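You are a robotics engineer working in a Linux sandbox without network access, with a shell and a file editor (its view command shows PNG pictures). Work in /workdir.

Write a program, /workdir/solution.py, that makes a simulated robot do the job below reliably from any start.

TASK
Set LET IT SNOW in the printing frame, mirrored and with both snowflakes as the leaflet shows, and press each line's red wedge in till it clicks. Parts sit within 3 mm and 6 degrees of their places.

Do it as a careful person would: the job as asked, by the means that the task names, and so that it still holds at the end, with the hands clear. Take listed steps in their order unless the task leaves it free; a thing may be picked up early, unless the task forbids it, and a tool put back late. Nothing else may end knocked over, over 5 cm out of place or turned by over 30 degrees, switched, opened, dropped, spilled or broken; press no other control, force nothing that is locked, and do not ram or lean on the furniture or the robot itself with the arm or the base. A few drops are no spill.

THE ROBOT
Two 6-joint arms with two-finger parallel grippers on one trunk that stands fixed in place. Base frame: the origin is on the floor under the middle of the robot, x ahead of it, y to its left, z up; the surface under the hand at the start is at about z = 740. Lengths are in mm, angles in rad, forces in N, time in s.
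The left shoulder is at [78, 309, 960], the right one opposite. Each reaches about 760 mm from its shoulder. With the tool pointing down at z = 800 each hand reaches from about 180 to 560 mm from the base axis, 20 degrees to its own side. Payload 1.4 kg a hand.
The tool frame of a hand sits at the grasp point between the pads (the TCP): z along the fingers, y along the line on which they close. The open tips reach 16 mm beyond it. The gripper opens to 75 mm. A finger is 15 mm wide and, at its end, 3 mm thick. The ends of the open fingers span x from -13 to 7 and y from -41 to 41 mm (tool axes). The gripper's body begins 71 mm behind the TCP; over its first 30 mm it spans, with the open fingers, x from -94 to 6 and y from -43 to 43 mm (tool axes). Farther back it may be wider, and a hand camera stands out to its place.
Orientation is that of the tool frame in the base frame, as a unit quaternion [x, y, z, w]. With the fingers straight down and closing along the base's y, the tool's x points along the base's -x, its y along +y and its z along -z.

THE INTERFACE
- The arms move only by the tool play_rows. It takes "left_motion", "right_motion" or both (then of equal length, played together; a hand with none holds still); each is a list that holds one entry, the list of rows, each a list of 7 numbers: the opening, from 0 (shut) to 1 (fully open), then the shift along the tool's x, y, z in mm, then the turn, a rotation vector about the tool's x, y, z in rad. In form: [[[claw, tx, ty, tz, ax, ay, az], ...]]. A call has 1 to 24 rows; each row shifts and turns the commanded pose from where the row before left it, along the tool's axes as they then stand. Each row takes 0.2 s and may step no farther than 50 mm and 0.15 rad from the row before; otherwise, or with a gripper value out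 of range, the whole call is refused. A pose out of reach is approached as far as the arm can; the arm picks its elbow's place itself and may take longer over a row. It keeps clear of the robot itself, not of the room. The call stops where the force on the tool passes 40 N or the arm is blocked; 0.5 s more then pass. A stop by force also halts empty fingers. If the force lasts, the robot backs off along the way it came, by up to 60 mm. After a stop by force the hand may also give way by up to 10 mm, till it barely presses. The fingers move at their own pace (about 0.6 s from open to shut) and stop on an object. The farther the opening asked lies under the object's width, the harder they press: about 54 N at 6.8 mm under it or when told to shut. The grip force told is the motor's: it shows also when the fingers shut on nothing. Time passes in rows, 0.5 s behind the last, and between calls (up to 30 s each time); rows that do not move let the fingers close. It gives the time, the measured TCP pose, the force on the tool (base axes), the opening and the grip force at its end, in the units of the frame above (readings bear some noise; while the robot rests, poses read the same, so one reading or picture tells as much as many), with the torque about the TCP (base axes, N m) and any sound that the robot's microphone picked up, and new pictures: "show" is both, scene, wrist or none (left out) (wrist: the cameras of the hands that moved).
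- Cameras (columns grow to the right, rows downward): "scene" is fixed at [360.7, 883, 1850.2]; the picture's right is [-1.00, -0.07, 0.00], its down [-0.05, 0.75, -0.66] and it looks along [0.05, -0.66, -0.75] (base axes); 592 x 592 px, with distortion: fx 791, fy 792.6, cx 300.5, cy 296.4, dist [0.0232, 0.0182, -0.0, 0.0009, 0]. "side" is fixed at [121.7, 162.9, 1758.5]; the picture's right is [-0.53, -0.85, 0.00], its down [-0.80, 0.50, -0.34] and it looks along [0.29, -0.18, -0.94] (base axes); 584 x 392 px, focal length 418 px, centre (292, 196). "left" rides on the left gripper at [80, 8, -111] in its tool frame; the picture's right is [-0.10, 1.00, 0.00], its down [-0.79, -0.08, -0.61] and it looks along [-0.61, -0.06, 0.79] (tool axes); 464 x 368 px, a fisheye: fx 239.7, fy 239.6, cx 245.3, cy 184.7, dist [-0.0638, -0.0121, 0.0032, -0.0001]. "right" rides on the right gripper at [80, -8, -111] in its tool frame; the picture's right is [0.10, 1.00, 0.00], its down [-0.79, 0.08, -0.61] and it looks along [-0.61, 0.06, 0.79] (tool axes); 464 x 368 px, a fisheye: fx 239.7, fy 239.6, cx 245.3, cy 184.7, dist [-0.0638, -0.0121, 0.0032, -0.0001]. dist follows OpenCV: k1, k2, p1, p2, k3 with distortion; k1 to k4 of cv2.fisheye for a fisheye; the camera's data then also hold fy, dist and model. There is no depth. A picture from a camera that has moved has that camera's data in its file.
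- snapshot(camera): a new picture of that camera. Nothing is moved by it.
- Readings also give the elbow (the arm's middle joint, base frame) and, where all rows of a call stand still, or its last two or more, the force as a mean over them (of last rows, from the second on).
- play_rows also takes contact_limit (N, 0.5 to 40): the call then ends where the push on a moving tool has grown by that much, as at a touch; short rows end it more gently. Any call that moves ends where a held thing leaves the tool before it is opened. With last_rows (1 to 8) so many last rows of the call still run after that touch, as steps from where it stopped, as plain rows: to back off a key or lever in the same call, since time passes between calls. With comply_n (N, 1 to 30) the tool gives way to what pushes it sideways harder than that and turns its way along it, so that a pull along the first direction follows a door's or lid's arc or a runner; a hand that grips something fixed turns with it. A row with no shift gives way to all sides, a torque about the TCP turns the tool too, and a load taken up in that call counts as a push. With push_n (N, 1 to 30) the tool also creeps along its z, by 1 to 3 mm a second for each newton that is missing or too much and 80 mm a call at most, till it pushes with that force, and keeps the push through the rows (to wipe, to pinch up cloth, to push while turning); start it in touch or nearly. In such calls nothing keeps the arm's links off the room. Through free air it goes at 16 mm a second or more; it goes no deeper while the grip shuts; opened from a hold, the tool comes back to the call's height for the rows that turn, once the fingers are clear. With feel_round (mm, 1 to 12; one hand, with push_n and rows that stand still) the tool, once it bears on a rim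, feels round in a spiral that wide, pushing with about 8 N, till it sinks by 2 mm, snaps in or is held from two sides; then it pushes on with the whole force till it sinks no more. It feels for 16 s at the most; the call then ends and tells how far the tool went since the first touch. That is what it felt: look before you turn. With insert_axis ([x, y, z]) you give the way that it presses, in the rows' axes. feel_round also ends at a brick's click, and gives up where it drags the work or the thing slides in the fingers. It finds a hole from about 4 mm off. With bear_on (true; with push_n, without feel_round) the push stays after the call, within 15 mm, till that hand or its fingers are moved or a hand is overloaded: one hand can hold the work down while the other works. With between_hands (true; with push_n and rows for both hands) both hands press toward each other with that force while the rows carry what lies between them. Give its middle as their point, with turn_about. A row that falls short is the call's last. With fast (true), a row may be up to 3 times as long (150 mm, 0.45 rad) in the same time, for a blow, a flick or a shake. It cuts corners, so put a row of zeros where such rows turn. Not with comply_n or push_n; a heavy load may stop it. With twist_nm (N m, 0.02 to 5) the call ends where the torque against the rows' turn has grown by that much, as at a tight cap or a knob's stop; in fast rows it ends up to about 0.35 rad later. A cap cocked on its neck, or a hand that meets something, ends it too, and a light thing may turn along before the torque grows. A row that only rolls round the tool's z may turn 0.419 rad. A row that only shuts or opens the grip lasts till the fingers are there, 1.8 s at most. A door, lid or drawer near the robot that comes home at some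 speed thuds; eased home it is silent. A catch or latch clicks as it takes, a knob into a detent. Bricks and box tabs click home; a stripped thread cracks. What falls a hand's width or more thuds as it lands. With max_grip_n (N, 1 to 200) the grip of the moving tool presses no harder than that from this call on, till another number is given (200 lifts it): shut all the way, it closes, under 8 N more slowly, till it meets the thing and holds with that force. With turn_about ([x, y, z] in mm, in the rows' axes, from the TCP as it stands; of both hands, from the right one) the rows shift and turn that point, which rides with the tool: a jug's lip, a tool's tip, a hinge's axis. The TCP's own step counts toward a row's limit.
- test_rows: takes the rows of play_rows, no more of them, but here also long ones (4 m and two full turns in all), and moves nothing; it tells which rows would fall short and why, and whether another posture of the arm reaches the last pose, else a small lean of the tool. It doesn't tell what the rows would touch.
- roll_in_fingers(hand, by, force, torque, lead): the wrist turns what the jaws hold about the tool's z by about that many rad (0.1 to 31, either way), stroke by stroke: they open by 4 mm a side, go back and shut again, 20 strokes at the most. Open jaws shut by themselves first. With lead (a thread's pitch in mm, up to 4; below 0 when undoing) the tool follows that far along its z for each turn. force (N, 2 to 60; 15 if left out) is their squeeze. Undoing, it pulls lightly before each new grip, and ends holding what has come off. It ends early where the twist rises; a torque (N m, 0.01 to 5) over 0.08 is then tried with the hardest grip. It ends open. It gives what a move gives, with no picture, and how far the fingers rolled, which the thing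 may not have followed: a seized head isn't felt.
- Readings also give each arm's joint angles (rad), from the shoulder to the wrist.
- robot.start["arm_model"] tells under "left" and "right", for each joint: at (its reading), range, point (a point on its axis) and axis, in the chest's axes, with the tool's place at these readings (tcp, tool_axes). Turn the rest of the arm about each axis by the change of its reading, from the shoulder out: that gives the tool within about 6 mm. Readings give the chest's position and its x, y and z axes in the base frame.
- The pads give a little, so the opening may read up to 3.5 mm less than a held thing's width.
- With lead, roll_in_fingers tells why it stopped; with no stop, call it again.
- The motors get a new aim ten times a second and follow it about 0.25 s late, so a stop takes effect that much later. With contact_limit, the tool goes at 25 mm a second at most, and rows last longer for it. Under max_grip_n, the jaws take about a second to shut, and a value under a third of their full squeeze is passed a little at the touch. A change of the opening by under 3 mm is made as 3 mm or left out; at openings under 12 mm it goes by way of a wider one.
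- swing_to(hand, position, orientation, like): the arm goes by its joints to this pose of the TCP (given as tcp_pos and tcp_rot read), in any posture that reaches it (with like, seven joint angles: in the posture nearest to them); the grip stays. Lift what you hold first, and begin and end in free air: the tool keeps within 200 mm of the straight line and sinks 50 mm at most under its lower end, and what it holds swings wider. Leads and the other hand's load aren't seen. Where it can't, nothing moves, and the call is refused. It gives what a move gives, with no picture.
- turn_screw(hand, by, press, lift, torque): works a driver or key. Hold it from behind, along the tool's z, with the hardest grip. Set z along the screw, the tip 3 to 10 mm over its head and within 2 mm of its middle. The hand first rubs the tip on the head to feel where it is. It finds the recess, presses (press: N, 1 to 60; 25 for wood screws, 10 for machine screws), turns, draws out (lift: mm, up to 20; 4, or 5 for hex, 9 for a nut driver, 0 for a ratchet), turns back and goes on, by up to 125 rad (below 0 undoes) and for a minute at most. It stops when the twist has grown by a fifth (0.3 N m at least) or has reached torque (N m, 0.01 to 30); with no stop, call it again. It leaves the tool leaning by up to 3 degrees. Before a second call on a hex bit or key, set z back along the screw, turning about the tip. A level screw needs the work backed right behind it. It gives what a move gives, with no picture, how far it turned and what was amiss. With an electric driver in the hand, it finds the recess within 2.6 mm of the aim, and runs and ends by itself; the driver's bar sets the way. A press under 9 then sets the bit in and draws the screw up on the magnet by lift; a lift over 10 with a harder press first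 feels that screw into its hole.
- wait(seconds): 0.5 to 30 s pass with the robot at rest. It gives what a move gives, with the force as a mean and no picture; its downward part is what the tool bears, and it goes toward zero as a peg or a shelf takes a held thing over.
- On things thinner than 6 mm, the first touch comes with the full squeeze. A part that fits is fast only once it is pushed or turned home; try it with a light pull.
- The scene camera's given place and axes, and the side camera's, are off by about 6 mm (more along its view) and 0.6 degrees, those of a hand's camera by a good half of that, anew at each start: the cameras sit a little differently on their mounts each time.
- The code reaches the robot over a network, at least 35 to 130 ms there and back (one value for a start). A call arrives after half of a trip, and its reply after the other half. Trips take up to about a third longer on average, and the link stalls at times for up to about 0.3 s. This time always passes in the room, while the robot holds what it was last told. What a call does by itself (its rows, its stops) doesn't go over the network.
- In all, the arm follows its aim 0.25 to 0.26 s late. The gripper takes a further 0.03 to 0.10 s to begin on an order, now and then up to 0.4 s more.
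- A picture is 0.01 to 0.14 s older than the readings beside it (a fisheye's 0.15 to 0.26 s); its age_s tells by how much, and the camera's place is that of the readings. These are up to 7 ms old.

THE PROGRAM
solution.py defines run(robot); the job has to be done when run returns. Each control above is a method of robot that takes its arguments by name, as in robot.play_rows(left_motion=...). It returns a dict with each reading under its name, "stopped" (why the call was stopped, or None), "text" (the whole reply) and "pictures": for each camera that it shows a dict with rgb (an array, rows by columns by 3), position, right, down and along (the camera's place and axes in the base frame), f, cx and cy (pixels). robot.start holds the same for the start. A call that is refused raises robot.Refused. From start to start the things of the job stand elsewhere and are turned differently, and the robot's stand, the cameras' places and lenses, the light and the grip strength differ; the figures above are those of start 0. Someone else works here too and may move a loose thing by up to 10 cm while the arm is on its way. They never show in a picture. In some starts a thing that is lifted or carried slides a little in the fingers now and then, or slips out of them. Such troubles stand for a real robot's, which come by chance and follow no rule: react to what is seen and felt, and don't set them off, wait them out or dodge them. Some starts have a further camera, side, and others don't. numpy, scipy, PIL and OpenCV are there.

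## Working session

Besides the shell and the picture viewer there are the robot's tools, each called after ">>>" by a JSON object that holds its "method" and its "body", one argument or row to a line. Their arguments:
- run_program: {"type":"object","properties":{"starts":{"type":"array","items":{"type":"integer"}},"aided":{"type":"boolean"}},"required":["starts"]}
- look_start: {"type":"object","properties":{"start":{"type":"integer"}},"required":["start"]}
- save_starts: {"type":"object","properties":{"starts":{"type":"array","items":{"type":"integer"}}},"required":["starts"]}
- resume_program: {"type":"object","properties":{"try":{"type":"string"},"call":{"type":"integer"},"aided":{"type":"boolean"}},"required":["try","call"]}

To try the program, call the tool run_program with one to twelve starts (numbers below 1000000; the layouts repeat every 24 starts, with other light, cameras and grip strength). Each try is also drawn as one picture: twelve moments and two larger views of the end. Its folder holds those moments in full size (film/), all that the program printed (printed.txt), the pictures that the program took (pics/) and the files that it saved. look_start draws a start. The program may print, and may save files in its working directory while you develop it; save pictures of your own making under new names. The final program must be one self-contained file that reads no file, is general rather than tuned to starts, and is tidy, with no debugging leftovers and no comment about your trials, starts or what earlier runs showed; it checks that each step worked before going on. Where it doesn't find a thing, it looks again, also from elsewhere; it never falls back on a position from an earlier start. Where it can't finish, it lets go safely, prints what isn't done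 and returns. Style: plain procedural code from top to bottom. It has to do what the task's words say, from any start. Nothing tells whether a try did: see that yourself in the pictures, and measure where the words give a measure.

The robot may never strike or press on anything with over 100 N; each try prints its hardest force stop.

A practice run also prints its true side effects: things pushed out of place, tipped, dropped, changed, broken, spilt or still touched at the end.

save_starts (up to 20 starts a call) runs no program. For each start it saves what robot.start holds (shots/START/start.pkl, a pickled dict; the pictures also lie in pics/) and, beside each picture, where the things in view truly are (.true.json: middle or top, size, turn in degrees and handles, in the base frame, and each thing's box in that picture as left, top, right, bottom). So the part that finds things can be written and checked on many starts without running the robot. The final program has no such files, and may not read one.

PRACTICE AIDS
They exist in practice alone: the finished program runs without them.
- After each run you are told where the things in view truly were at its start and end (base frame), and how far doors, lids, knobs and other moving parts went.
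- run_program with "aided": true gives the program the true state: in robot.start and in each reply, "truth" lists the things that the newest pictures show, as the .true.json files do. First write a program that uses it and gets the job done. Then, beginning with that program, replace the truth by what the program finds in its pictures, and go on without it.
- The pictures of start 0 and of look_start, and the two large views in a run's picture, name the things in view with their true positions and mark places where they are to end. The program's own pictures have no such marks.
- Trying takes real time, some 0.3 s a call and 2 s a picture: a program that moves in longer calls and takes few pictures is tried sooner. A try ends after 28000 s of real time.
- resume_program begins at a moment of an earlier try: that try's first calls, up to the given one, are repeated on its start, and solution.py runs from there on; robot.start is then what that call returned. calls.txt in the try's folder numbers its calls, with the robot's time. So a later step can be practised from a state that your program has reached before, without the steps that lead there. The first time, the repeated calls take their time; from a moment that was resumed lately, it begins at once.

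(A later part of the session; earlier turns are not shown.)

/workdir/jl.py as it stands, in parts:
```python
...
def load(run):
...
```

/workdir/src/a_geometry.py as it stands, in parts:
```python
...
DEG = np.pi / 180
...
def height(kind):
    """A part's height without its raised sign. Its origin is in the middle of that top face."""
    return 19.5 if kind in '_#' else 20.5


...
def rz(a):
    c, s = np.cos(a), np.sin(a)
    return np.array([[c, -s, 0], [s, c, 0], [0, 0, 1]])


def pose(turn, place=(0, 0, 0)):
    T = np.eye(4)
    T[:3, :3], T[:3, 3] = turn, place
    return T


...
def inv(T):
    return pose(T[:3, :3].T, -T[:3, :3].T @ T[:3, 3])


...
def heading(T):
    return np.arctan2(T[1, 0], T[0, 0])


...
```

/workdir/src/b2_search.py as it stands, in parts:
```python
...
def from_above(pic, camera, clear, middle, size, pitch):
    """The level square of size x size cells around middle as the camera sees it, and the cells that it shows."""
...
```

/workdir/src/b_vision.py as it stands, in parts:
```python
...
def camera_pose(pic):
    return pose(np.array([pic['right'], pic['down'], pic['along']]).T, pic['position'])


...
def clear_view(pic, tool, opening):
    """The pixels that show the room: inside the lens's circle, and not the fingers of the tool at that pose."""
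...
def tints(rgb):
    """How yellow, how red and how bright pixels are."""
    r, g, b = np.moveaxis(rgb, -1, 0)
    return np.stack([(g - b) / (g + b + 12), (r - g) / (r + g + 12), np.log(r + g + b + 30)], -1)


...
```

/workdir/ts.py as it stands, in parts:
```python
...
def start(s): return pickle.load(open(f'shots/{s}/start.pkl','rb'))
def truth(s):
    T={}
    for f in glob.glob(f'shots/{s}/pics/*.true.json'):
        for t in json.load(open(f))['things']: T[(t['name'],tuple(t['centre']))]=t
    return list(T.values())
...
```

```bash
cd /workdir && cat src/c_robot.py
```

```text
# ---------------------------------------------------------------- what is known of the arms and the things

# An arm's true angles are its readings, plus a fixed offset, a part that wanders as it moves, backlash and sag.
OFFSET, WANDER, BACKLASH, SAG, STAND = slice(0, 6), slice(6, 12), slice(12, 18), slice(18, 24), slice(24, 27)
ARM_MEAN = np.r_[np.zeros(12), np.full(6, 0.002), np.zeros(9)]
ARM_SPREAD = np.r_[0.015, 0.015, 0.015, 0.03, 0.03, 0.04, np.full(6, 0.004), np.full(6, 0.002),
                   0, 0.004, 0.004, 0.01, 0.01, 0, 2, 2, 2]

# How far a command has to lead each joint to move it up or down against its friction, and the joints' stiffness.
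LAG = {1: np.array([9, 22, 16, 25, 19, 18]) / 1000, -1: np.array([9, 34, 21, 25, 20, 19]) / 1000}
STIFFNESS = np.array([80, 80, 80, 10, 10, 10]) * 1000

STATE = {}
ARMS = {}
THINGS = {}


def add_unknowns(mean, spread):
    n, m = len(STATE['mean']), len(mean)
    STATE['mean'] = np.r_[STATE['mean'], mean]
    STATE['cov'] = np.pad(STATE['cov'], (0, m)) + np.diag(np.r_[np.zeros(n), np.square(spread)])
    return np.arange(n, n + m)


def read_pose(reply, hand):
    return pose(Rotation.from_quat(reply[hand + '_tcp_rot']).as_matrix(), reply[hand + '_tcp_pos'])


def read_angles(reply, hand):
    """The motors' angles: the coarse joint readings, refined by the reading of the tool's pose."""
    j, s = np.round(np.array(reply[hand + '_joint angles']) / DEG, 1) * DEG, -SIDE[hand]
    q = np.array([s * j[0], j[1], j[3], j[4], s * (np.pi / 2 - j[5]), -s * j[6]])
    T, trust = forward(hand, q), 1 / np.array([0.15, 0.15, 0.15, 0.001, 0.001, 0.001])
    off = np.kron(np.eye(2), T[:3, :3]) @ between(T, read_pose(reply, hand)) * trust
    J = jacobian(hand, q) * trust[:, None]
    return q + np.linalg.solve(J.T @ J + np.eye(6) / 0.0005 ** 2, J.T @ off)


def levers(hand, q):
    return -jacobian(hand, q, (-44, 0, -130))[2] / 100 - [0, 4, 2.5, 0, 0, 0]


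def begin(robot):
    STATE.update(robot=robot, mean=np.zeros(0), cov=np.zeros((0, 0)))
    THINGS.clear()
    for hand in SIDE:
        T = read_pose(robot.start, hand)
        ARMS[hand] = {'index': add_unknowns(ARM_MEAN, ARM_SPREAD), 'aim': T, 'read': inverse(hand, T),
                      'play': np.zeros(6), 'claw': 1.0, 'lost': False, 'held': None, 'blur': 0.9,
                      'mount': inv(T) @ camera_pose(robot.start['pictures'][hand]),
                      'lag': {way: LAG[way].copy() for way in LAG}}
    take_readings(robot.start)


def take_readings(reply):
    for hand, arm in ARMS.items():
        read = read_angles(reply, hand)
        moved = read - arm['read']
        arm.update(read=read, play=np.clip(arm['play'] + moved / 0.006, -1, 1), levers=levers(hand, read),
                   opening=reply[hand + '_width'], force=np.array(reply[hand + '_force']))
        keep = np.exp(-0.01 - 2 * abs(moved) - np.linalg.norm(moved))
        i = arm['index'][WANDER]
        STATE['mean'][i] *= keep
        STATE['cov'][i] *= keep[:, None]
        STATE['cov'][:, i] *= keep
        STATE['cov'][i, i] += ARM_SPREAD[WANDER] ** 2 * (1 - keep ** 2)


def angles(hand, mean=None):
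    """The arm's true angles, as far as they are known."""
    arm = ARMS[hand]
    x = (STATE['mean'] if mean is None else mean)[arm['index']]
    return arm['read'] + x[OFFSET] + x[WANDER] - x[BACKLASH] * arm['play'] + x[SAG] * arm['levers']


def tool(hand, mean=None):
    """The tool's true pose, as far as it is known."""
    mean = STATE['mean'] if mean is None else mean
    return shift(*mean[ARMS[hand]['index'][STAND]]) @ forward(hand, angles(hand, mean))


def angles_for(hand, T):
    return inverse(hand, shift(*-STATE['mean'][ARMS[hand]['index'][STAND]]) @ T)


def readings_for(hand, q, play):
    """What the arm will read at these true angles, with its backlash taken up that way."""
    x = STATE['mean'][ARMS[hand]['index']]
    keep = np.exp(-np.linalg.norm(q - angles(hand)))
    return q - x[OFFSET] - x[WANDER] * keep + x[BACKLASH] * play - x[SAG] * levers(hand, q)


def note(name, kind, T, spread):
    """Enters a thing that rests level at the pose T, forgetting where it was before."""
    if name not in THINGS:
        THINGS[name] = {'index': add_unknowns(np.zeros(3), np.zeros(3))}
    THINGS[name].update(kind=kind, z=T[2, 3], where='loose')
    i = THINGS[name]['index']
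    STATE['mean'][i] = T[0, 3], T[1, 3], heading(T)
    STATE['cov'][i] = STATE['cov'][:, i] = 0
    loosen(name, spread)


def loosen(name, spread):
    i = THINGS[name]['index']
    STATE['cov'][i, i] += np.array([spread[0], spread[0], spread[1]]) ** 2


def place_of(name, mean=None):
    thing = THINGS[name]
    if thing['where'] == 'set':
        return place_of('frame', mean) @ thing['seat']
    x, y, turn = (STATE['mean'] if mean is None else mean)[thing['index']]
    return pose(rz(turn), (x, y, thing['z']))


def expect(hand, name):
    """A thing's expected pose in the camera's axes, how that depends on the unknowns, and its covariance."""
    def view(mean):
        return inv(tool(hand, mean) @ ARMS[hand]['mount']) @ place_of(name, mean)

    T, J = view(STATE['mean']), np.zeros((6, len(STATE['mean'])))
    for i in np.r_[ARMS[hand]['index'], THINGS[name]['index']]:
        mean = STATE['mean'].copy()
        mean[i] += 1e-5
        J[:, i] = between(T, view(mean)) / 1e-5
    if THINGS[name]['kind'] in WIDTH:
        sight = T[:3, :3].T @ T[:3, 3] / np.linalg.norm(T[:3, 3])
        doubt = np.diag(np.array([0.2, 0.2, 0.2, 2 * DEG, 2 * DEG, 0.4 * DEG]) ** 2)
        doubt[:3, :3] += np.outer(sight, sight) * (np.linalg.norm(T[:3, 3]) / 100) ** 4
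    else:
        doubt = np.diag(np.array([0.15, 0.1, 0.2, 0.1 * DEG, 0.1 * DEG, 0.05 * DEG]) ** 2)
    return T, J, J @ STATE['cov'] @ J.T + doubt


def learn(expected, J, spread, found, info):
    """Updates the unknowns with a pose that was fitted under the expectation, and that fit's information."""
    gain = STATE['cov'] @ J.T @ np.linalg.inv(spread)
    STATE['mean'] += gain @ between(expected, found)
    cov = STATE['cov'] - gain @ (spread - np.linalg.inv(info + np.linalg.inv(spread))) @ gain.T
    STATE['cov'] = (cov + cov.T) / 2


def surprise(expected, spread, found):
    step = between(expected, found)
    return step @ np.linalg.solve(spread, step)


# ---------------------------------------------------------------- moving

def play(hand, commands, **options):
    """Sends the arm through these commanded angles, in as many rows as the limits of a row ask for."""
    arm, rows = ARMS[hand], []
    aim = arm['aim']
    for command in commands:
        goal = forward(hand, command)
        step = between(aim, goal)
        for left in range(int(max(np.linalg.norm(step[:3]) / 49, np.linalg.norm(step[3:]) / 0.148)) + 1, 0, -1):
            step = between(aim, goal) / left
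            aim = aim @ twist(step)
            rows.append([float(v) for v in (arm['claw'], *step)])
    for first in range(0, len(rows), 24):
        last = first + 24 >= len(rows)
        reply = STATE['robot'].play_rows(**{hand + '_motion': [rows[first:first + 24]]},
                                         **{k: v for k, v in options.items() if last or k != 'show'})
        take_readings(reply)
        if reply['stopped'] or 'out of reach' in reply['text']:
            arm.update(aim=read_pose(reply, hand), lost=True)
            return reply
    arm['aim'] = aim
    return reply


def lag(arm, way):
    """How far each command has to lead its joint to move it that way; for no way, the middle of the dead band."""
    up, down = arm['lag'][1], arm['lag'][-1]
    return np.where(way > 0, up, np.where(way < 0, -down, (up - down) / 2))


def follow(hand, path, show=False):
    """Moves through a list of true angles, one to a row, with each command leading its joint by its friction."""
    arm = ARMS[hand]
    here, slack, commands = angles(hand), arm['play'], []
    steps = np.diff([here] + list(path), axis=0)
    began = arm['read']
    for q, step in zip(path, steps):
        way = np.sign(step) * (abs(step) > 0.0003)
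        slack = np.where(way, way, slack)
        goal = readings_for(hand, q, slack)
        commands.append(goal + lag(arm, way))
    reply = play(hand, commands + [commands[-1], goal + lag(arm, 0 * way)], **({'show': 'wrist'} if show else {}))
    for j in np.flatnonzero((way * (arm['read'] - began) > 0.015) & (abs(steps[-1]) < 0.05) & (not reply['stopped'])):
        arm['lag'][way[j]][j] += np.clip(0.4 * way[j] * (goal - arm['read'])[j], -0.003, 0.003)
    return reply


def line_to(start, goal, pace):
    """Poses along the straight line to goal, pace mm apart."""
    step = between(start, goal)
    n = int(max(np.linalg.norm(step[:3]) / pace, np.linalg.norm(step[3:]) / 0.012 / pace)) + 1
    return [start @ twist(step * (i + 1) / n) for i in range(n)]


def glide(hand, goal, pace=6, show=False):
    return follow(hand, [angles_for(hand, T) for T in line_to(tool(hand), goal, pace)], show)


def swing(hand, goal, show=False):
    """Goes by the joints, so that the wrist takes the way round that it can, and evenly in height."""
    if ARMS[hand]['lost']:
        resync(hand)
    start, a, b = tool(hand), angles(hand), angles_for(hand, goal)
    n = int(max(np.linalg.norm(goal[:3, 3] - start[:3, 3]) / 35, abs(b - a).sum() / 0.16)) + 2
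    path = []
    for share in np.sin(np.arange(1, n + 1) / n * np.pi / 2):
        T = forward(hand, a + (b - a) * share)
        T[:3, 3] = start[:3, 3] + (goal[:3, 3] - start[:3, 3]) * share
        path.append(angles_for(hand, T))
    return follow(hand, path, show)


def miss(hand, goal, point):
    """How far a point of the tool and the tool's turn are from the goal, in the goal's own level axes."""
    now, level = tool(hand), level_axes(goal)
    turn = Rotation.from_matrix(goal[:3, :3] @ now[:3, :3].T).as_rotvec()
    return np.r_[level.T @ (apply(goal, point) - apply(now, point)), level.T @ turn]


def level_axes(T):
    """Axes with z up and y along the line on which the fingers close."""
    return rz(np.arctan2(-T[0, 1], T[1, 1]))


def settle(hand, goal, allowed, point=(0, 0, 16)):
    """Nudges single joints past their friction till the tool is as near the goal as allowed."""
    arm, axes = ARMS[hand], np.kron(np.eye(2), level_axes(goal).T)
    extra = np.zeros(6)
    for _ in range(10):
        off = miss(hand, goal, point) / allowed
        if abs(off).max() < 1 or np.linalg.norm(arm['force']) > 4:
            break
        J = axes @ jacobian(hand, angles(hand), point) / allowed[:, None]
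        scatter = ((J * [0.0018, 0.003, 0.003, 0.002, 0.0015, 0.002]) ** 2).sum(0)
        options = []
        for chosen in np.unpackbits(np.arange(1, 64, dtype=np.uint8)[:, None], axis=1)[:, 2:]:
            A = J * chosen
            step = np.linalg.solve(A.T @ A + 300 * np.eye(6), A.T @ off)
            options.append((((off - A @ step) ** 2).sum() + 300 * step @ step + scatter @ chosen, step))
        step = min(options, key=lambda option: option[0])[1]
        way, began = np.sign(step) * (abs(step) > 1e-6), arm['read']
        pulse = began + lag(arm, way) + step + way * extra
        play(hand, [pulse, pulse, began + step + lag(arm, 0 * way)])
        short = way * (step - arm['read'] + began)
        extra += np.where(short > 0.7 * abs(step), 0.003, np.clip(0.5 * short, -0.004, 0.004))
    return abs(miss(hand, goal, point) / allowed).max() < 1


def bearing(hand, T, point, force):
    """The angles to ask for so that the tool, held up at T, presses on a point of it with that force."""
    q = angles_for(hand, T)
    return q + jacobian(hand, q, point)[:3].T @ force / STIFFNESS


def set_fingers(hand, opening, **options):
    arm = ARMS[hand]
    arm['claw'] = opening / 75
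    return play(hand, [inverse(hand, arm['aim'])] * 2, **options)


def resync(hand):
    """After a stop the commanded pose is uncertain; a swing to the present pose, in free air, fixes it again."""
    T = forward(hand, ARMS[hand]['read'])
    take_readings(STATE['robot'].swing_to(hand=hand, position=T[:3, 3].tolist(),
                                          orientation=Rotation.from_matrix(T[:3, :3]).as_quat().tolist()))
    ARMS[hand].update(aim=T, lost=False)


# ---------------------------------------------------------------- looking

def snap(hand):
    return STATE['robot'].snapshot(camera=hand)['pictures'][hand]


def part_view(hand, name):
    """A part's pose in the camera's axes."""
    arm = ARMS[hand]
    if arm['held'] == name:
        return inv(arm['mount']) @ arm['grip']
    return inv(tool(hand) @ arm['mount']) @ place_of(name)


def shown_height(name):
    return height(THINGS[name]['kind']) - SLOT_DEPTH * (THINGS[name]['where'] == 'set')


def unhidden(hand, pic, name):
    """The pixels in which neither the fingers nor other parts get in the way of this thing."""
    arm = ARMS[hand]
    clear = clear_view(pic, inv(arm['mount']), arm['opening'])
    others = np.ones_like(clear)
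    parts = [n for n, t in THINGS.items() if t['kind'] in WIDTH and (t['where'] in ('loose', 'set') or n == arm['held'])]
    views = {n: part_view(hand, n) for n in parts}
    for n in sorted(parts, key=lambda n: -np.linalg.norm(views[n][:3, 3])):
        corners = apply(views[n], part_corners(THINGS[n]['kind'], shown_height(n)))
        if corners[:, 2].min() > 20:
            hull = cv2.convexHull(np.int32(project(pic, corners) * 8))
            cv2.fillConvexPoly(others, hull, int(n == name), shift=3)
            if n != name:
                cv2.polylines(others, [hull], True, 0, 3, shift=3)
    return clear & others


def see_plate(hand, pic, name):
    expected, J, spread = expect(hand, name)
    fit = fit_plate(pic, unhidden(hand, pic, name), THINGS[name]['kind'], expected, spread)
    trace('plate', name, fit and (round(fit[2], 2), round(surprise(expected, spread, fit[0]), 1), between(expected, fit[0]) * UNITS))
    if fit is None or fit[2] < 0.7 or surprise(expected, spread, fit[0]) > 60:
        return False
    learn(expected, J, spread, *fit[:2])
    return True


def track_part(hand, pic, name, expected, spread):
    """Fits a part near where it is expected, searching as far as the spread asks."""
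    kind, clear, tall = THINGS[name]['kind'], unhidden(hand, pic, name), shown_height(name)
    reach = np.clip(3 * np.sqrt(spread[:3, :3].diagonal().max()) * pic['f'] / np.linalg.norm(expected[:3, 3]), 4, 30)
    start, likeness = slide_part(pic, clear, kind, expected, tall, int(reach))
    fit = fit_part(pic, clear, kind, expected, spread, ARMS[hand]['blur'], start, tall) if likeness > 0.4 else None
    trace('part', name, round(likeness, 2), fit and (round(fit[2], 2), round(surprise(expected, spread, fit[0]), 1), between(expected, fit[0]) * UNITS))
    return fit if fit and fit[2] < 0.25 and surprise(expected, spread, fit[0]) < 60 else None


def see_part(hand, pic, name):
    expected, J, spread = expect(hand, name)
    fit = track_part(hand, pic, name, expected, spread)
    if fit:
        learn(expected, J, spread, *fit[:2])
    return bool(fit)


def see_held(hand, pic):
    """Measures how the part sits in the fingers."""
    arm = ARMS[hand]
    expected = inv(arm['mount']) @ arm['grip']
    spread = np.diag(np.array([1.5, 0.4, 1, 0.4 * DEG, 1.5 * DEG, 0.4 * DEG]) ** 2)
    fit = track_part(hand, pic, arm['held'], expected, spread)
    if fit:
        arm['grip'] = arm['mount'] @ fit[0]
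    return bool(fit)
```

```bash
cd /workdir && cat src/x_exp.py src/x_ins.py src/dev.py; cat view.py replay.py
```

```text
def grasp(turn, tilt):
    """The tool's pose in a part's axes."""
    R = rz(turn * np.pi / 2) @ ry(-tilt) @ DOWN
    low = min((R @ c)[2] for c in ([5, 0, 16], [-3, 0, 16]))
    return pose(R, (-(R @ [0, 0, 11])[0], -(R @ [0, 0, 11])[1], -8.5 - low))

def seat(line, k):
    x = SLOT_END[line] - sum(WIDTH[c] for c in LINES[line][:k]) - WIDTH[LINES[line][k]] / 2
    return shift(x, SLOT_Y[line], height(LINES[line][k]) - SLOT_DEPTH)

def margin(hand, T):
    q = inverse(hand, T); return min((q - LOW_STOP).min(), (HIGH_STOP - q).min())

def up(T, z): return shift(0, 0, z) @ T

def pick(hand, name, G):
    arm = ARMS[hand]; arm['claw'] = 44 / 75
    swing(hand, up(place_of(name) @ G, 60))
    glide(hand, up(place_of(name) @ G, 25), 10)
    pic = snap(hand); ok = see_part(hand, pic, name)
    for n, t in THINGS.items():
        if n != name and t['kind'] in WIDTH and t['where'] == 'loose' and np.linalg.norm((place_of(n) - place_of(name))[:3, 3]) < 80: see_part(hand, pic, n)
    glide(hand, place_of(name) @ G); trace('after glide', miss(hand, place_of(name) @ G, (0, 0, 16)) * UNITS)
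    for _ in range(3):
        n0 = len(LOG); ok = settle(hand, place_of(name) @ G, np.array([1.2, 1.5, .9, 1.5 * DEG, 1 * DEG, 2 * DEG]))
        see_part(hand, snap(hand), name); m = miss(hand, place_of(name) @ G, (0, 0, 16)); trace('settled', ok, len(LOG) - n0 - 1, m * UNITS)
        if (abs(m[:3]) < [1.8, 2.5, 1.3]).all(): break
    g = inv(tool(hand)) @ place_of(name); d = between(inv(G), g); arm['grip'] = inv(G) @ twist(d * [1, 0, 1, 0, 1, 0])
    set_fingers(hand, 0, max_grip_n=25); arm['held'] = name; THINGS[name]['where'] = 'held'; trace('width', arm['opening'])
    glide(hand, up(tool(hand), 40), 10); see_held(hand, snap(hand)); trace('grip', between(inv(G), arm['grip']) * UNITS)

def block_in_frame(hand, S): return between(place_of('frame') @ S, tool(hand) @ ARMS[hand]['grip']) * UNITS

def run(robot):
    begin(robot)
    for t in robot.start['truth']:
        n = t['name']; T = pose(rz(t['yaw'] * DEG), t['centre'])
        if n == 'printing frame': T[2, 3] = 757; note('frame', 'frame', T, (1, .01))
        elif 'block' in n or 'wedge' in n:
            k = n.split()[1].upper() if 'letter' in n else '*' if 'snow' in n else '_' if 'blank' in n else '#'
            T[2, 3] = 744 + height(k); note(k + str(len(THINGS)), k, T, (1, .01))
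    def park(h): swing(h, pose(rz(SIDE[h] * .3) @ DOWN, (290, 380 * SIDE[h], 900)))
    for h in SIDE: park(h)
    for h in SIDE:
        shots = [(robot.start['pictures'][h], 75)]; F = place_of('frame'); a = np.arctan2(F[1, 3] - 300 * SIDE[h], F[0, 3] - 60)
        swing(h, pose(rz(a) @ ry(-.2) @ DOWN, (F[0, 3], F[1, 3], 860))); pic = snap(h); shots.append((pic, ARMS[h]['opening']))
        ARMS[h]['mount'], ARMS[h]['blur'] = fit_mount(shots, ARMS[h]['mount']); see_plate(h, pic, 'frame')
        swing(h, pose(rz(a + .9) @ DOWN, (F[0, 3], F[1, 3], 830))); see_plate(h, snap(h), 'frame')
        swing(h, pose(rz(a - .9) @ DOWN, (F[0, 3], F[1, 3], 830))); see_plate(h, snap(h), 'frame')
        park(h)
    last = None
    for line, k in [(l, k) for l in (0, 1) for k in range(7)][:COUNT]:
        kind = LINES[line][k]; S = seat(line, k)
        name = [n for n, t in THINGS.items() if t['kind'] == kind and t['where'] == 'loose'][0]; hand = 'left' if place_of(name)[1, 3] > 0 else 'right'; arm = ARMS[hand]
        if last and last != hand: park(last)
        last = hand; trace('=====', name, hand)
        a = max((0, 2), key=lambda a: margin(hand, place_of(name) @ grasp(a, 0))); b = max((0, 2), key=lambda a: margin(hand, place_of('frame') @ S @ grasp(a, 0)))
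        S = S @ pose(rz((b - a) * np.pi / 2))
        pick(hand, name, grasp(a, 0))
        if not insert(hand, name, S, line * 7 + k): break
    park(last); trace(STATE['mean'][:54].reshape(2, -1) * 1000, [{s: v * 1000 for s, v in a['lag'].items()} for a in ARMS.values()])
COUNT = 7
ROLL = 8 * DEG
def insert(hand, name, S, k):
    arm = ARMS[hand]; kind = THINGS[name]['kind']; gap = 5 if kind != '#' else 1.1
    s = np.sign(apply(inv(place_of('frame')), shoulder(hand))[1] - S[1, 3])
    pivot = shift(S[0, 3], S[1, 3] + s * 12, -SLOT_DEPTH)
    def goal(x, y, z, roll): return place_of('frame') @ shift(x, s * (0.3 - y), z) @ pivot @ pose(rx(-s * roll)) @ inv(pivot) @ S @ inv(arm['grip'])
    pt = lambda: apply(arm['grip'] @ inv(S), pivot[:3, 3])
    def look(tag, see=True):
        if see: pic = snap(hand); see_plate(hand, pic, 'frame'); see_held(hand, pic)
        B = inv(place_of('frame')) @ tool(hand) @ arm['grip'] @ inv(S); e = apply(B, pivot[:3, 3]) - pivot[:3, 3]; r = Rotation.from_matrix(B[:3, :3]).as_rotvec() / DEG
        trace('>', tag, np.array([e[0], .3 - s * e[1], e[2]]), r * [-s, 1, 1], 'F', place_of('frame')[:3, :3].T @ arm['force'] * [-1, -s, 1], 'frame', STATE['mean'][THINGS['frame']['index']] * [1, 1, 57.3]); return e
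    def stages(start, *legs):
        path = []
        for n, *end in legs:
            for v in np.linspace(start, end, n + 1)[1:]: path.append(bearing(hand, goal(*v[:4]), pt(), place_of('frame')[:3, :3] @ (v[4:] * [1, s, -1])))
            start = end
        follow(hand, path); return start
    swing(hand, goal(-gap, 4.5, 60, ROLL)); glide(hand, goal(-gap, 4.5, 30, ROLL), 10); look('above')
    for attempt in range(3):
        glide(hand, goal(-gap, 4.5, 14, ROLL))
        for _ in range(3):
            n0 = len(LOG); ok = settle(hand, goal(-gap, 4.5, 14, ROLL), np.array([1.5 if gap > 2 else .6, 1.5, 1.5, 1 * DEG, 1.2 * DEG, .4 * DEG]), pt()); n0 = len(LOG) - n0
            look(f'hover {ok} {n0}')
            if (abs(miss(hand, goal(-gap, 4.5, 14, ROLL), pt())) < [2 if gap > 2 else .8, 2, 2, 1.5 * DEG, 1.5 * DEG, .6 * DEG]).all(): break
        v = stages((-gap, 4.5, 14, ROLL, 0, 0, 0), (4, -gap, 4.5, 8, ROLL, 0, 0, 0)); look('lowered', False)
        v = stages(v, (5, -gap, .3, 7.5, ROLL, 0, 3, 1)); look('swept')
        v = stages(v, (7, -gap, .3, 4.5, 2 * DEG, 0, 2, 2)); look('untilted', False)
        v = stages(v, (4, -gap, .3, 0, 0, 0, .5, 3)); e = look('down')
        if e[2] < 5: break
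        glide(hand, up(tool(hand), 20), 5)
    else: return False
    if kind != '#': v = stages(v, (2, -gap, .3, 1.5, 0, 0, 0, 0), (5, 0, .3, 1.5, 0, 3, 0, 0)); look('slid'); stages(v, (3, 0, .3, 0, 0, 0, 0, 1)); look('rest', False)
    else:
        for push in (6, 12, 20, 28):
            v = stages(v, (4, -gap, .3, 0, 0, 0, 0, push)); look('pushed')
        stages(v, (4, -gap, .3, 0, 0, 0, 0, 0))
    THINGS[name].update(where='set', seat=S); arm['held'] = None
    set_fingers(hand, 34); glide(hand, up(tool(hand), 30), 8)
    pic = snap(hand); see_plate(hand, pic, 'frame')
    track_part(hand, pic, name, part_view(hand, name), np.diag(np.array([3, .5, 1, .02, .02, .02]) ** 2))
    glide(hand, up(tool(hand), 30), 15)
    return True
import pickle, time
np.set_printoptions(precision=2, suppress=True, linewidth=200)
UNITS = np.array([1, 1, 1, 1 / DEG, 1 / DEG, 1 / DEG])
LOG = []
TEXT = []
def trace(*a):
    TEXT.append(f'[{len(LOG)}] ' + ' '.join(str(x).replace('np.float64', '').replace('array', '') for x in a))
class Spy:
    def __init__(s, robot): s.r = robot; s.start = robot.start; s.Refused = robot.Refused
    def __getattr__(s, n):
        def f(**kw):
            r = getattr(s.r, n)(**kw); LOG.append((n, kw, r))
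            odd = [l for l in r['text'].split('\n') if not l.startswith(('left_', 'right_', 'chest', 'clock', 'stops so', 'stopped', 'left joints', 'right joints', 'truth')) and l.strip() and '.png' not in l]
            odd = [l for l in odd if l != 'taken']
            if r['stopped'] or odd: trace('REPLY', r['stopped'], str(odd)[:200])
            return r
        return f
_run = run
def run(robot):
    LOG.clear(); TEXT.clear(); CASES.clear()
    try: _run(Spy(robot))
    except Exception:
        import traceback; trace(traceback.format_exc()); print(traceback.format_exc())
    finally:
        open('trace.txt', 'w').write('\n'.join(TEXT)); pickle.dump((robot.start, LOG, CASES), open('log.pkl', 'wb')); print('calls', len(LOG), 'cpu', round(time.process_time()))
CASES = []
_track, _plate = track_part, fit_plate
def track_part(hand, pic, name, expected, spread, *a, **k):
    fit = _track(hand, pic, name, expected, spread, *a, **k)
    CASES.append(dict(what='held' if ARMS[hand]['held'] == name else THINGS[name]['where'], n=len(LOG), pic=pic, clear=np.packbits(unhidden(hand, pic, name)), kind=THINGS[name]['kind'], guess=expected, spread=spread, blur=ARMS[hand]['blur'], tall=shown_height(name), fit=fit, mount=ARMS[hand]['mount']))
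    return fit
def fit_plate(pic, clear, kind, guess, spread):
    fit = _plate(pic, clear, kind, guess, spread)
    CASES.append(dict(what='plate', n=len(LOG), pic=pic, clear=np.packbits(clear), kind=kind, guess=guess, spread=spread, fit=fit))
    return fit
import sys,pickle,cv2,numpy as np
# view.py run zoom cols [full] i j k ...   (numbers as in trace.txt: the picture of the last call before that mark)
d,z,cols=sys.argv[1],float(sys.argv[2]),int(sys.argv[3]);a=sys.argv[4:];box=(170,85,320,215)
if a[0]=='full': box=(0,0,464,260);a=a[1:]
if a[0]=='wide': box=(120,40,370,230);a=a[1:]
st,L=pickle.load(open(f'runs/{d}/log.pkl','rb'))[:2];ims=[];ids=[]
for s in a:
    if '-' in s: lo,hi=map(int,s.split('-'));ids+=[i for i in range(lo,min(hi,len(L))+1) if L[i-1][2].get('pictures')]
    else: ids.append(int(s))
for i in ids:
    j=i
    while not L[j-1][2].get('pictures'): j-=1
    c,p=list(L[j-1][2]['pictures'].items())[0];im=p['rgb'][box[1]:box[3],box[0]:box[2]].astype(float)
    im=(255*np.clip(im/np.percentile(im,99),0,1)**.75).astype(np.uint8);im=cv2.resize(im,None,fx=z,fy=z,interpolation=cv2.INTER_CUBIC)
    cv2.putText(im,f'{j} {c[0]}',(3,16),0,.55,(255,255,0),1);ims.append(im)
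ims+=[ims[0]*0]*(-len(ims)%cols)
cv2.imwrite('v/a.png',np.vstack([np.hstack(ims[i:i+cols]) for i in range(0,len(ims),cols)])[...,::-1])
import sys,pickle,os
def replay(run,src=None,edit=lambda s:s):
    st,L=pickle.load(open(f'/workdir/runs/{run}/log.pkl','rb'))[:2];g={}
    exec(edit(open(src or f'/workdir/runs/{run}/solution.py').read()),g)
    class R:
        start=st;Refused=KeyError;i=0
        def __getattr__(s,n):
            def f(**kw):
                if s.i>=min(len(L),g.get('STOP',1e9)): raise SystemExit('end of log')
                e=L[s.i];s.i+=1
                if e[0]!=n: raise SystemExit(f'diverged at {s.i}')
                return e[2]
            return f
    os.makedirs('/workdir/runs/replay',exist_ok=True);os.chdir('/workdir/runs/replay')
    try: g['run'](R())
    except SystemExit as e: print(e)
    os.chdir('/workdir');return g
if __name__=='__main__': replay(sys.argv[1],'/workdir/solution.py')
```

```bash
cd /workdir && cat ts.py ts2.py; ls runs shots shots/0 shots/0/pics; cat summ.py; python - <<'E'
import json
t=json.load(open('shots/2/pics/000_scene.true.json'))
print(type(t)); 
for x in (t if isinstance(t,list) else t.get('things',t)): print(x)
E
```

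```text
import os;os.environ['OMP_NUM_THREADS']='1'
exec(open('src/a_geometry.py').read()+open('src/b_vision.py').read())
import pickle,json,glob,time,sys
np.set_printoptions(precision=2,suppress=True,linewidth=170)
def start(s): return pickle.load(open(f'shots/{s}/start.pkl','rb'))
def truth(s):
    T={}
    for f in glob.glob(f'shots/{s}/pics/*.true.json'):
        for t in json.load(open(f))['things']: T[(t['name'],tuple(t['centre']))]=t
    return list(T.values())
if __name__=='__main__':
    ims=[]
    for s in range(24):
        pic=start(s)['pictures']['scene'];x,y=np.meshgrid(np.arange(900,130,-5.),np.arange(650,-750,-5.),indexing='ij')
        P=apply(inv(camera_pose(pic)),np.stack([x,y,0*x+750],-1));im=sample(pic['rgb'],project(pic,P));cv2.putText(im,str(s),(3,14),0,.5,(0,255,255));ims.append(im)
    cv2.imwrite('v/a.png',np.vstack([np.hstack(ims[i:i+4]) for i in range(0,24,4)])[...,::-1])
from ts import *
exec(open('src/b2_search.py').read())
for s in range(24):
    st=start(s);tr=truth(s);out=f'{s:2d}'
    F=[t for t in tr if 'frame' in t['name']][0]
    E=[t for t in tr if t['name']=='letter e block'][0];R=min([t for t in tr if 'snow' in t['name']],key=lambda t:t['centre'][1])
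    for cam in ('scene','left','right'):
        pic=st['pictures'][cam];C=camera_pose(pic)
        if cam=='scene': cl=np.ones(pic['rgb'].shape[:2],np.uint8)
        else: cl=clear_view(pic,inv(C)@pose(Rotation.from_quat(st[cam+'_tcp_rot']).as_matrix(),st[cam+'_tcp_pos']),75)
        out+=' | '+cam[0]
        for kind,want in (('frame',[F]),('tray',[E,R])):
            for sc,T in find_plates(pic,C,cl,kind)[:3]:
                d=min(np.linalg.norm(T[:2,3]-w['centre'][:2]) for w in want)
                out+=f' {kind[0]}{sc:.2f}'+(f'({d:.0f}'+(f",{wrap(2*(heading(T)-F['yaw']*DEG))/2/DEG:.0f}" if kind=='frame' else '')+')' if d<60 else 'X')
    print(out)
runs:
003_start3
004_start19
004_start6
005_start19
005_start6
006_start3
007_start2
008_start2
009_start2
010_start26
010_start3
011_start2
replay

shots:
0
1
10
11
12
13
14
15
16
17
18
19
2
20
21
22
23
3
4
5
6
7
8
9

shots/0:
pics
start.pkl

shots/0/pics:
000_left.json
000_left.png
000_left.true.json
000_right.json
000_right.png
000_right.true.json
000_scene.json
000_scene.png
000_scene.true.json
000_side.json
000_side.png
000_side.true.json
import json,glob,pickle,numpy as np
for s in range(24):
    T={}
    for f in glob.glob(f'shots/{s}/pics/*.true.json'):
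        for t in json.load(open(f))['things']:
            T[(t['name'],tuple(t['centre']))]=t
    d=pickle.load(open(f'shots/{s}/start.pkl','rb'))
    print('START',s,d['left_tcp_pos'],d['right_tcp_pos'],d['chest position'],{c:(p['rgb'].shape[:2],np.round(p['position']).tolist(),p['f']) for c,p in d['pictures'].items() if c in('scene','side')})
    print('   ','; '.join(f"{k[0].replace(' block','').replace('letter ','')} {int(t['centre'][0])},{int(t['centre'][1])},{int(t['centre'][2])} y{int(t['yaw'])}" for k,t in sorted(T.items())))
<class 'dict'>
{'name': 'printing frame', 'centre': [356.0, 23.0, 748.0], 'size': [190.0, 115.0, 17.0], 'yaw': 143.0, 'tilt': 0, 'foot_top_z': [740.0, 757.0], 'box': [226, 295, 347, 373]}
{'name': 'letter l block', 'centre': [454.0, -167.0, 756.0], 'size': [16.0, 24.0, 23.0], 'yaw': -98.0, 'tilt': 0, 'foot_top_z': [744.0, 767.0], 'box': [160, 293, 178, 312]}
{'name': 'letter e block', 'centre': [420.0, 280.0, 756.0], 'size': [17.0, 24.0, 23.0], 'yaw': 75.0, 'tilt': 0, 'foot_top_z': [744.0, 767.0], 'box': [369, 448, 390, 470]}
{'name': 'letter t block', 'centre': [380.0, -273.0, 756.0], 'size': [18.0, 24.0, 23.0], 'yaw': -95.0, 'tilt': 0, 'foot_top_z': [744.0, 767.0], 'box': [155, 237, 173, 256]}
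{'name': 'blank space block', 'centre': [345.0, 240.0, 754.0], 'size': [13.0, 24.0, 20.0], 'yaw': -101.0, 'tilt': 0, 'foot_top_z': [744.0, 763.0], 'box': [381, 398, 399, 417]}
{'name': 'letter i block', 'centre': [496.0, 319.0, 756.0], 'size': [12.0, 24.0, 23.0], 'yaw': -11.0, 'tilt': 0, 'foot_top_z': [744.0, 767.0], 'box': [359, 504, 378, 527]}
{'name': 'letter t block', 'centre': [385.0, -217.0, 756.0], 'size': [18.0, 24.0, 23.0], 'yaw': -93.0, 'tilt': 0, 'foot_top_z': [744.0, 767.0], 'box': [172, 255, 190, 274]}
{'name': 'snowflake block', 'centre': [407.0, 225.0, 756.0], 'size': [22.0, 24.0, 23.0], 'yaw': -105.0, 'tilt': 0, 'foot_top_z': [744.0, 767.0], 'box': [347, 417, 369, 441]}
{'name': 'letter s block', 'centre': [513.0, -229.0, 756.0], 'size': [18.0, 24.0, 23.0], 'yaw': 82.0, 'tilt': 0, 'foot_top_z': [744.0, 767.0], 'box': [111, 293, 130, 312]}
{'name': 'letter n block', 'centre': [433.0, 334.0, 756.0], 'size': [19.0, 24.0, 23.0], 'yaw': -106.0, 'tilt': 0, 'foot_top_z': [744.0, 767.0], 'box': [392, 479, 416, 503]}
{'name': 'letter o block', 'centre': [391.0, -161.0, 756.0], 'size': [20.0, 24.0, 23.0], 'yaw': -97.0, 'tilt': 0, 'foot_top_z': [744.0, 767.0], 'box': [189, 273, 208, 293]}
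{'name': 'letter w block', 'centre': [483.0, 265.0, 756.0], 'size': [26.0, 24.0, 23.0], 'yaw': -13.0, 'tilt': 0, 'foot_top_z': [744.0, 767.0], 'box': [333, 469, 358, 496]}
{'name': 'snowflake block', 'centre': [449.0, -223.0, 756.0], 'size': [22.0, 24.0, 23.0], 'yaw': -93.0, 'tilt': 0, 'foot_top_z': [744.0, 767.0], 'box': [142, 273, 161, 293]}
{'name': 'locking wedge', 'centre': [507.0, -285.0, 754.0], 'size': [14.0, 24.0, 20.0], 'yaw': -96.0, 'tilt': 0, 'foot_top_z': [744.0, 764.0], 'box': [95, 274, 112, 291]}
{'name': 'locking wedge', 'centre': [358.0, 295.0, 754.0], 'size': [14.0, 24.0, 20.0], 'yaw': -104.0, 'tilt': 0, 'foot_top_z': [744.0, 764.0], 'box': [403, 426, 423, 444]}
{'name': 'shallow type tray', 'centre': [449.0, -223.0, 744.0], 'size': [190.0, 210.0, 9.0], 'yaw': -96.0, 'tilt': 0, 'foot_top_z': [740.0, 749.0], 'box': [74, 227, 230, 354]}
```

View /workdir/start0/pics/000_scene.png

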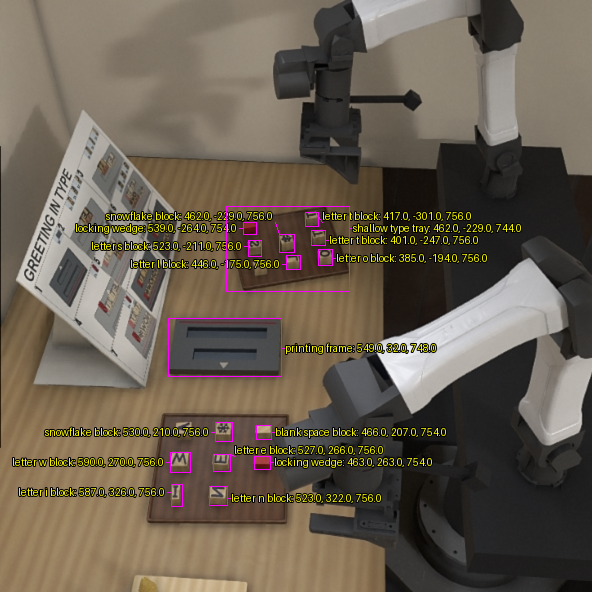

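```bash
cd /workdir && cat > lay.py <<'E'
from ts import *
def kind_of(n): return n.split()[1].upper() if 'letter' in n else '*' if 'snow' in n else '_' if 'blank' in n else '#'
def layout(s):
    tr=truth(s);F=[t for t in tr if 'frame' in t['name']][0]
    parts=[(kind_of(t['name']),pose(rz(t['yaw']*DEG),(*t['centre'][:2],744+height(kind_of(t['name']))))) for t in tr if 'block' in t['name'] or 'wedge' in t['name']]
    trays=[pose(rz(t['yaw']*DEG),(*t['centre'][:2],749)) for t in tr if 'tray' in t['name']]
    return pose(rz(F['yaw']*DEG),(*F['centre'][:2],757)),trays,parts
if __name__=='__main__':
  for s in range(24):
    F,trays,parts=layout(s);E=[T for k,T in parts if k=='E'][0];R=min([T for k,T in parts if k=='*'],key=lambda T:T[1,3])
    print(s,'F',F[:2,3],int(heading(F)/DEG),'Ltray',E[:2,3],int(heading(E)/DEG),'Rtray',R[:2,3],int(heading(R)/DEG),len(parts),len(trays),'side' in start(s)['pictures'],np.round(start(s)['chest position']))
E
python lay.py; python ts.py
```

```text
0 F [549.  32.] 3 Ltray [527. 266.] 91 Rtray [ 462. -229.] -71 14 1 True [ -0.  -0. 960.]
1 F [485. -47.] -4 Ltray [570. 145.] 92 Rtray [ 571. -322.] -103 14 0 True [ -0.  -0. 960.]
2 F [356.  23.] 143 Ltray [420. 280.] 75 Rtray [ 449. -223.] -93 14 1 True [ -0.   0. 960.]
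3 F [436. -10.] -17 Ltray [374. 217.] 83 Rtray [ 422. -302.] -88 14 0 True [ -0.  -0. 960.]
4 F [ 498. -335.] 33 Ltray [ 698. -142.] 29 Rtray [ 297. -504.] -121 14 1 True [  0.  -0. 960.]
5 F [488.  20.] 78 Ltray [487. 294.] 82 Rtray [ 435. -209.] -86 14 1 True [  0.  -0. 960.]
6 F [393. -16.] -169 Ltray [448. 275.] 91 Rtray [ 459. -245.] -97 14 1 True [ -0.   0. 960.]
7 F [430.  50.] -176 Ltray [443. 328.] 119 Rtray [ 423. -155.] -104 14 1 True [  0.  -0. 960.]
8 F [553. -20.] -12 Ltray [535. 228.] 109 Rtray [ 577. -299.] -99 14 0 True [  0.   0. 960.]
9 F [396.  77.] 104 Ltray [501. 331.] 92 Rtray [ 530. -192.] -91 14 1 True [  0.   0. 960.]
10 F [520.  28.] 37 Ltray [523. 266.] 82 Rtray [ 499. -254.] -74 14 1 True [ -0.  -0. 960.]
11 F [ 384. -220.] 105 Ltray [620. -88.] 26 Rtray [ 287. -440.] -141 15 0 True [  0.  -0. 960.]
12 F [506.  14.] 105 Ltray [461. 273.] 78 Rtray [ 455. -240.] -100 14 1 True [ -0.  -0. 960.]
13 F [ 403. -232.] -172 Ltray [ 680. -158.] 58 Rtray [ 274. -466.] -141 14 1 True [  0.   0. 960.]
14 F [464.  62.] 57 Ltray [442. 302.] 85 Rtray [ 394. -188.] -95 14 1 True [ -0.  -0. 960.]
15 F [490.  27.] 89 Ltray [574. 289.] 65 Rtray [ 494. -235.] -95 14 1 True [ -0.  -0. 960.]
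16 F [566. -56.] -180 Ltray [449. 148.] 104 Rtray [ 476. -279.] -82 14 0 True [ -0.   0. 960.]
17 F [303. -25.] -172 Ltray [369. 257.] 85 Rtray [ 421. -252.] -95 14 1 True [  0.   0. 960.]
18 F [373.  -8.] -22 Ltray [347. 210.] 95 Rtray [ 309. -278.] -93 14 1 True [  0.  -0. 960.]
19 F [396. -56.] -177 Ltray [368. 158.] 86 Rtray [ 428. -265.] -101 14 1 True [  0.  -0. 960.]
20 F [472. -23.] -145 Ltray [409. 234.] 119 Rtray [ 475. -270.] -64 14 0 True [ -0.  -0. 960.]
21 F [413. -26.] -4 Ltray [343. 211.] 64 Rtray [ 387. -271.] -58 14 1 True [  0.  -0. 960.]
22 F [646.  35.] -25 Ltray [575. 288.] 90 Rtray [ 544. -213.] -63 14 0 True [ -0.   0. 960.]
23 F [357. -60.] 177 Ltray [416. 159.] 101 Rtray [ 417. -337.] -106 14 0 True [  0.  -0. 960.]
```

View /workdir/v/a.png

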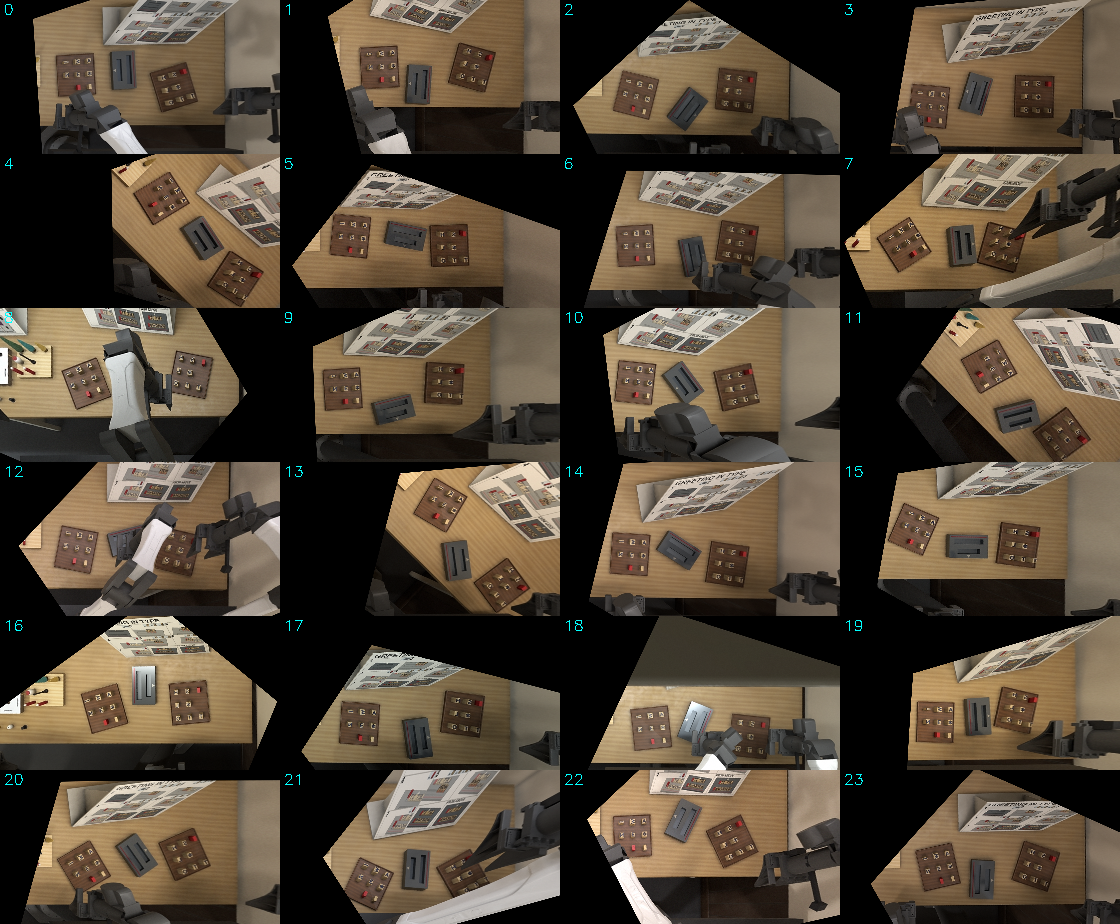

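```bash
cd /workdir && cat > ts3.py <<'E'
from lay import *
exec(open('src/b2_search.py').read())
for s in range(24):
    st=start(s);F,trays,parts=layout(s)
    R=min([T for k,T in parts if k=='*'],key=lambda T:T[1,3]);E=[T for k,T in parts if k=='E'][0]
    out=f'{s:2d}'
    for cam in ('scene','right'):
        pic=st['pictures'][cam];C=camera_pose(pic)
        cl=np.ones(pic['rgb'].shape[:2],np.uint8) if cam=='scene' else clear_view(pic,inv(C)@pose(Rotation.from_quat(st[cam+'_tcp_rot']).as_matrix(),st[cam+'_tcp_pos']),75)
        rgb,shown=from_above(pic,C,cl,np.array([450.,-50,749]),351,4);tint=tints(cv2.GaussianBlur(rgb,(0,0),.8))
        wood=shown&(tint[...,0]>np.percentile(tint[shown,0],75));w=np.median(tint[wood],0);out+=f' | wood {w}'
        for T in (E,R,F)[:3 if cam=='scene' else 2][(0 if cam=='scene' else 1):]:
            rgb,sh=from_above(pic,C,cl,np.r_[T[:2,3],749],31,4)
            if sh.sum()>100: out+=f' {np.median(tints(rgb)[sh],0)-w}'
    print(out)
E
python ts3.py
```

```text
 0 | wood [0.15 0.09 5.77] [-0.08  0.01 -0.2 ] [-0.02  0.05 -0.5 ] [-0.16 -0.1  -0.23] | wood [0.13 0.07 5.76] [-0.1   0.   -0.27]
 1 | wood [0.18 0.12 5.75] [-0.09  0.01 -0.16] [-0.04  0.04 -0.46] [-0.17 -0.11 -0.27] | wood [0.18 0.09 5.88] [-0.06  0.03 -0.45]
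 2 | wood [0.18 0.1  5.72] [-0.06  0.03 -0.17] [-0.03  0.05 -0.49] [-0.18 -0.12 -0.43] | wood [0.15 0.1  5.93] [-0.1   0.   -0.35]
 3 | wood [0.19 0.12 5.63] [-0.08  0.02 -0.15] [-0.03  0.05 -0.49] [-0.19 -0.12 -0.15] | wood [0.19 0.13 5.57] [-0.08  0.01 -0.4 ]
 4 | wood [0.2  0.13 5.82] [-0.06  0.03 -0.23] [-0.03  0.04 -0.49] [-0.18 -0.1  -0.36] | wood [0.2  0.11 5.87] [-0.1  -0.   -0.27]
 5 | wood [0.19 0.13 5.68] [-0.07  0.03 -0.16] [-0.02  0.05 -0.43] [-0.18 -0.11 -0.29] | wood [0.18 0.12 5.79] [-0.09 -0.   -0.25]
 6 | wood [0.17 0.11 5.76] [-0.07  0.02 -0.14] [-0.02  0.05 -0.53] [-0.18 -0.12 -0.46] | wood [0.19 0.13 5.82] [-0.1   0.   -0.32]
 7 | wood [0.21 0.12 5.77] [-0.06  0.03 -0.22] [-0.01  0.04 -0.51] [-0.16 -0.1  -0.44] | wood [0.22 0.13 5.79] [-0.1  -0.01 -0.2 ]
 8 | wood [0.15 0.07 6.1 ] [-0.07  0.03 -0.35] [-0.09  0.01 -0.41] [-0.12 -0.06 -0.16] | wood [0.16 0.09 5.93] [-0.06  0.02 -0.39]
 9 | wood [0.19 0.11 5.68] [-0.07  0.02 -0.16] [-0.02  0.05 -0.46] [-0.17 -0.11 -0.35] | wood [0.19 0.11 5.78] [-0.07  0.02 -0.37]
10 | wood [0.17 0.1  5.88] [-0.08  0.02 -0.12] [-0.02  0.05 -0.44] [-0.17 -0.11 -0.24] | wood [0.15 0.1  5.95] [-0.08  0.01 -0.28]
11 | wood [0.18 0.11 5.84] [-0.07  0.03 -0.23] [-0.02  0.04 -0.58] [-0.17 -0.1  -0.38] | wood [0.17 0.1  5.83] [-0.11 -0.01 -0.25]
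12 | wood [0.15 0.11 5.85] [-0.09  0.01 -0.07] [-0.05  0.04 -0.43] [-0.16 -0.08 -0.38] | wood [0.17 0.11 5.82] [-0.09  0.01 -0.3 ]
13 | wood [0.2  0.12 5.92] [-0.08  0.02 -0.22] [-0.03  0.05 -0.53] [-0.17 -0.1  -0.4 ] | wood [0.19 0.13 5.95] [-0.08  0.01 -0.35]
14 | wood [0.17 0.12 5.81] [-0.07  0.02 -0.18] [-0.02  0.05 -0.61] [-0.19 -0.12 -0.31] | wood [0.16 0.09 5.7 ] [-0.1  -0.   -0.38]
15 | wood [0.18 0.1  5.92] [-0.07  0.03 -0.25] [-0.02  0.06 -0.54] [-0.17 -0.1  -0.38] | wood [0.17 0.1  5.99] [-0.08  0.02 -0.31]
16 | wood [0.19 0.09 6.03] [-0.03  0.05 -0.38] [-0.06  0.04 -0.41] [-0.18 -0.11  0.1 ] | wood [0.21 0.11 5.89] [-0.09  0.01 -0.26]
17 | wood [0.17 0.08 5.67] [-0.05  0.04 -0.18] [-0.02  0.05 -0.53] [-0.18 -0.11 -0.42] | wood [0.17 0.08 5.77] [-0.1  -0.   -0.39]
18 | wood [0.14 0.08 5.96] [-0.06  0.02 -0.14] [-0.03  0.04 -0.52] [-0.16 -0.11  0.22] | wood [0.19 0.11 5.61] [-0.11 -0.01 -0.5 ]
19 | wood [0.21 0.12 5.89] [-0.06  0.03 -0.21] [-0.04  0.05 -0.38] [-0.17 -0.1  -0.24] | wood [0.21 0.12 5.84] [-0.09  0.01 -0.24]
20 | wood [0.19 0.11 5.82] [-0.04  0.04 -0.26] [-0.02  0.05 -0.46] [-0.18 -0.11 -0.31] | wood [0.17 0.1  5.75] [-0.09  0.01 -0.31]
21 | wood [0.15 0.1  5.85] [-0.08  0.02 -0.22] [-0.02  0.04 -0.65] [-0.16 -0.1  -0.4 ] | wood [0.15 0.08 5.84] [-0.09  0.01 -0.51]
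22 | wood [0.17 0.12 5.94] [-0.1   0.   -0.08] [-0.03  0.05 -0.43] [-0.17 -0.11 -0.18] | wood [0.17 0.1  6.19] [-0.06  0.03 -0.45]
23 | wood [0.17 0.12 5.65] [-0.05  0.03 -0.24] [-0.02  0.05 -0.48] [-0.17 -0.11 -0.3 ] | wood [0.19 0.12 5.64] [-0.09  0.01 -0.29]
```

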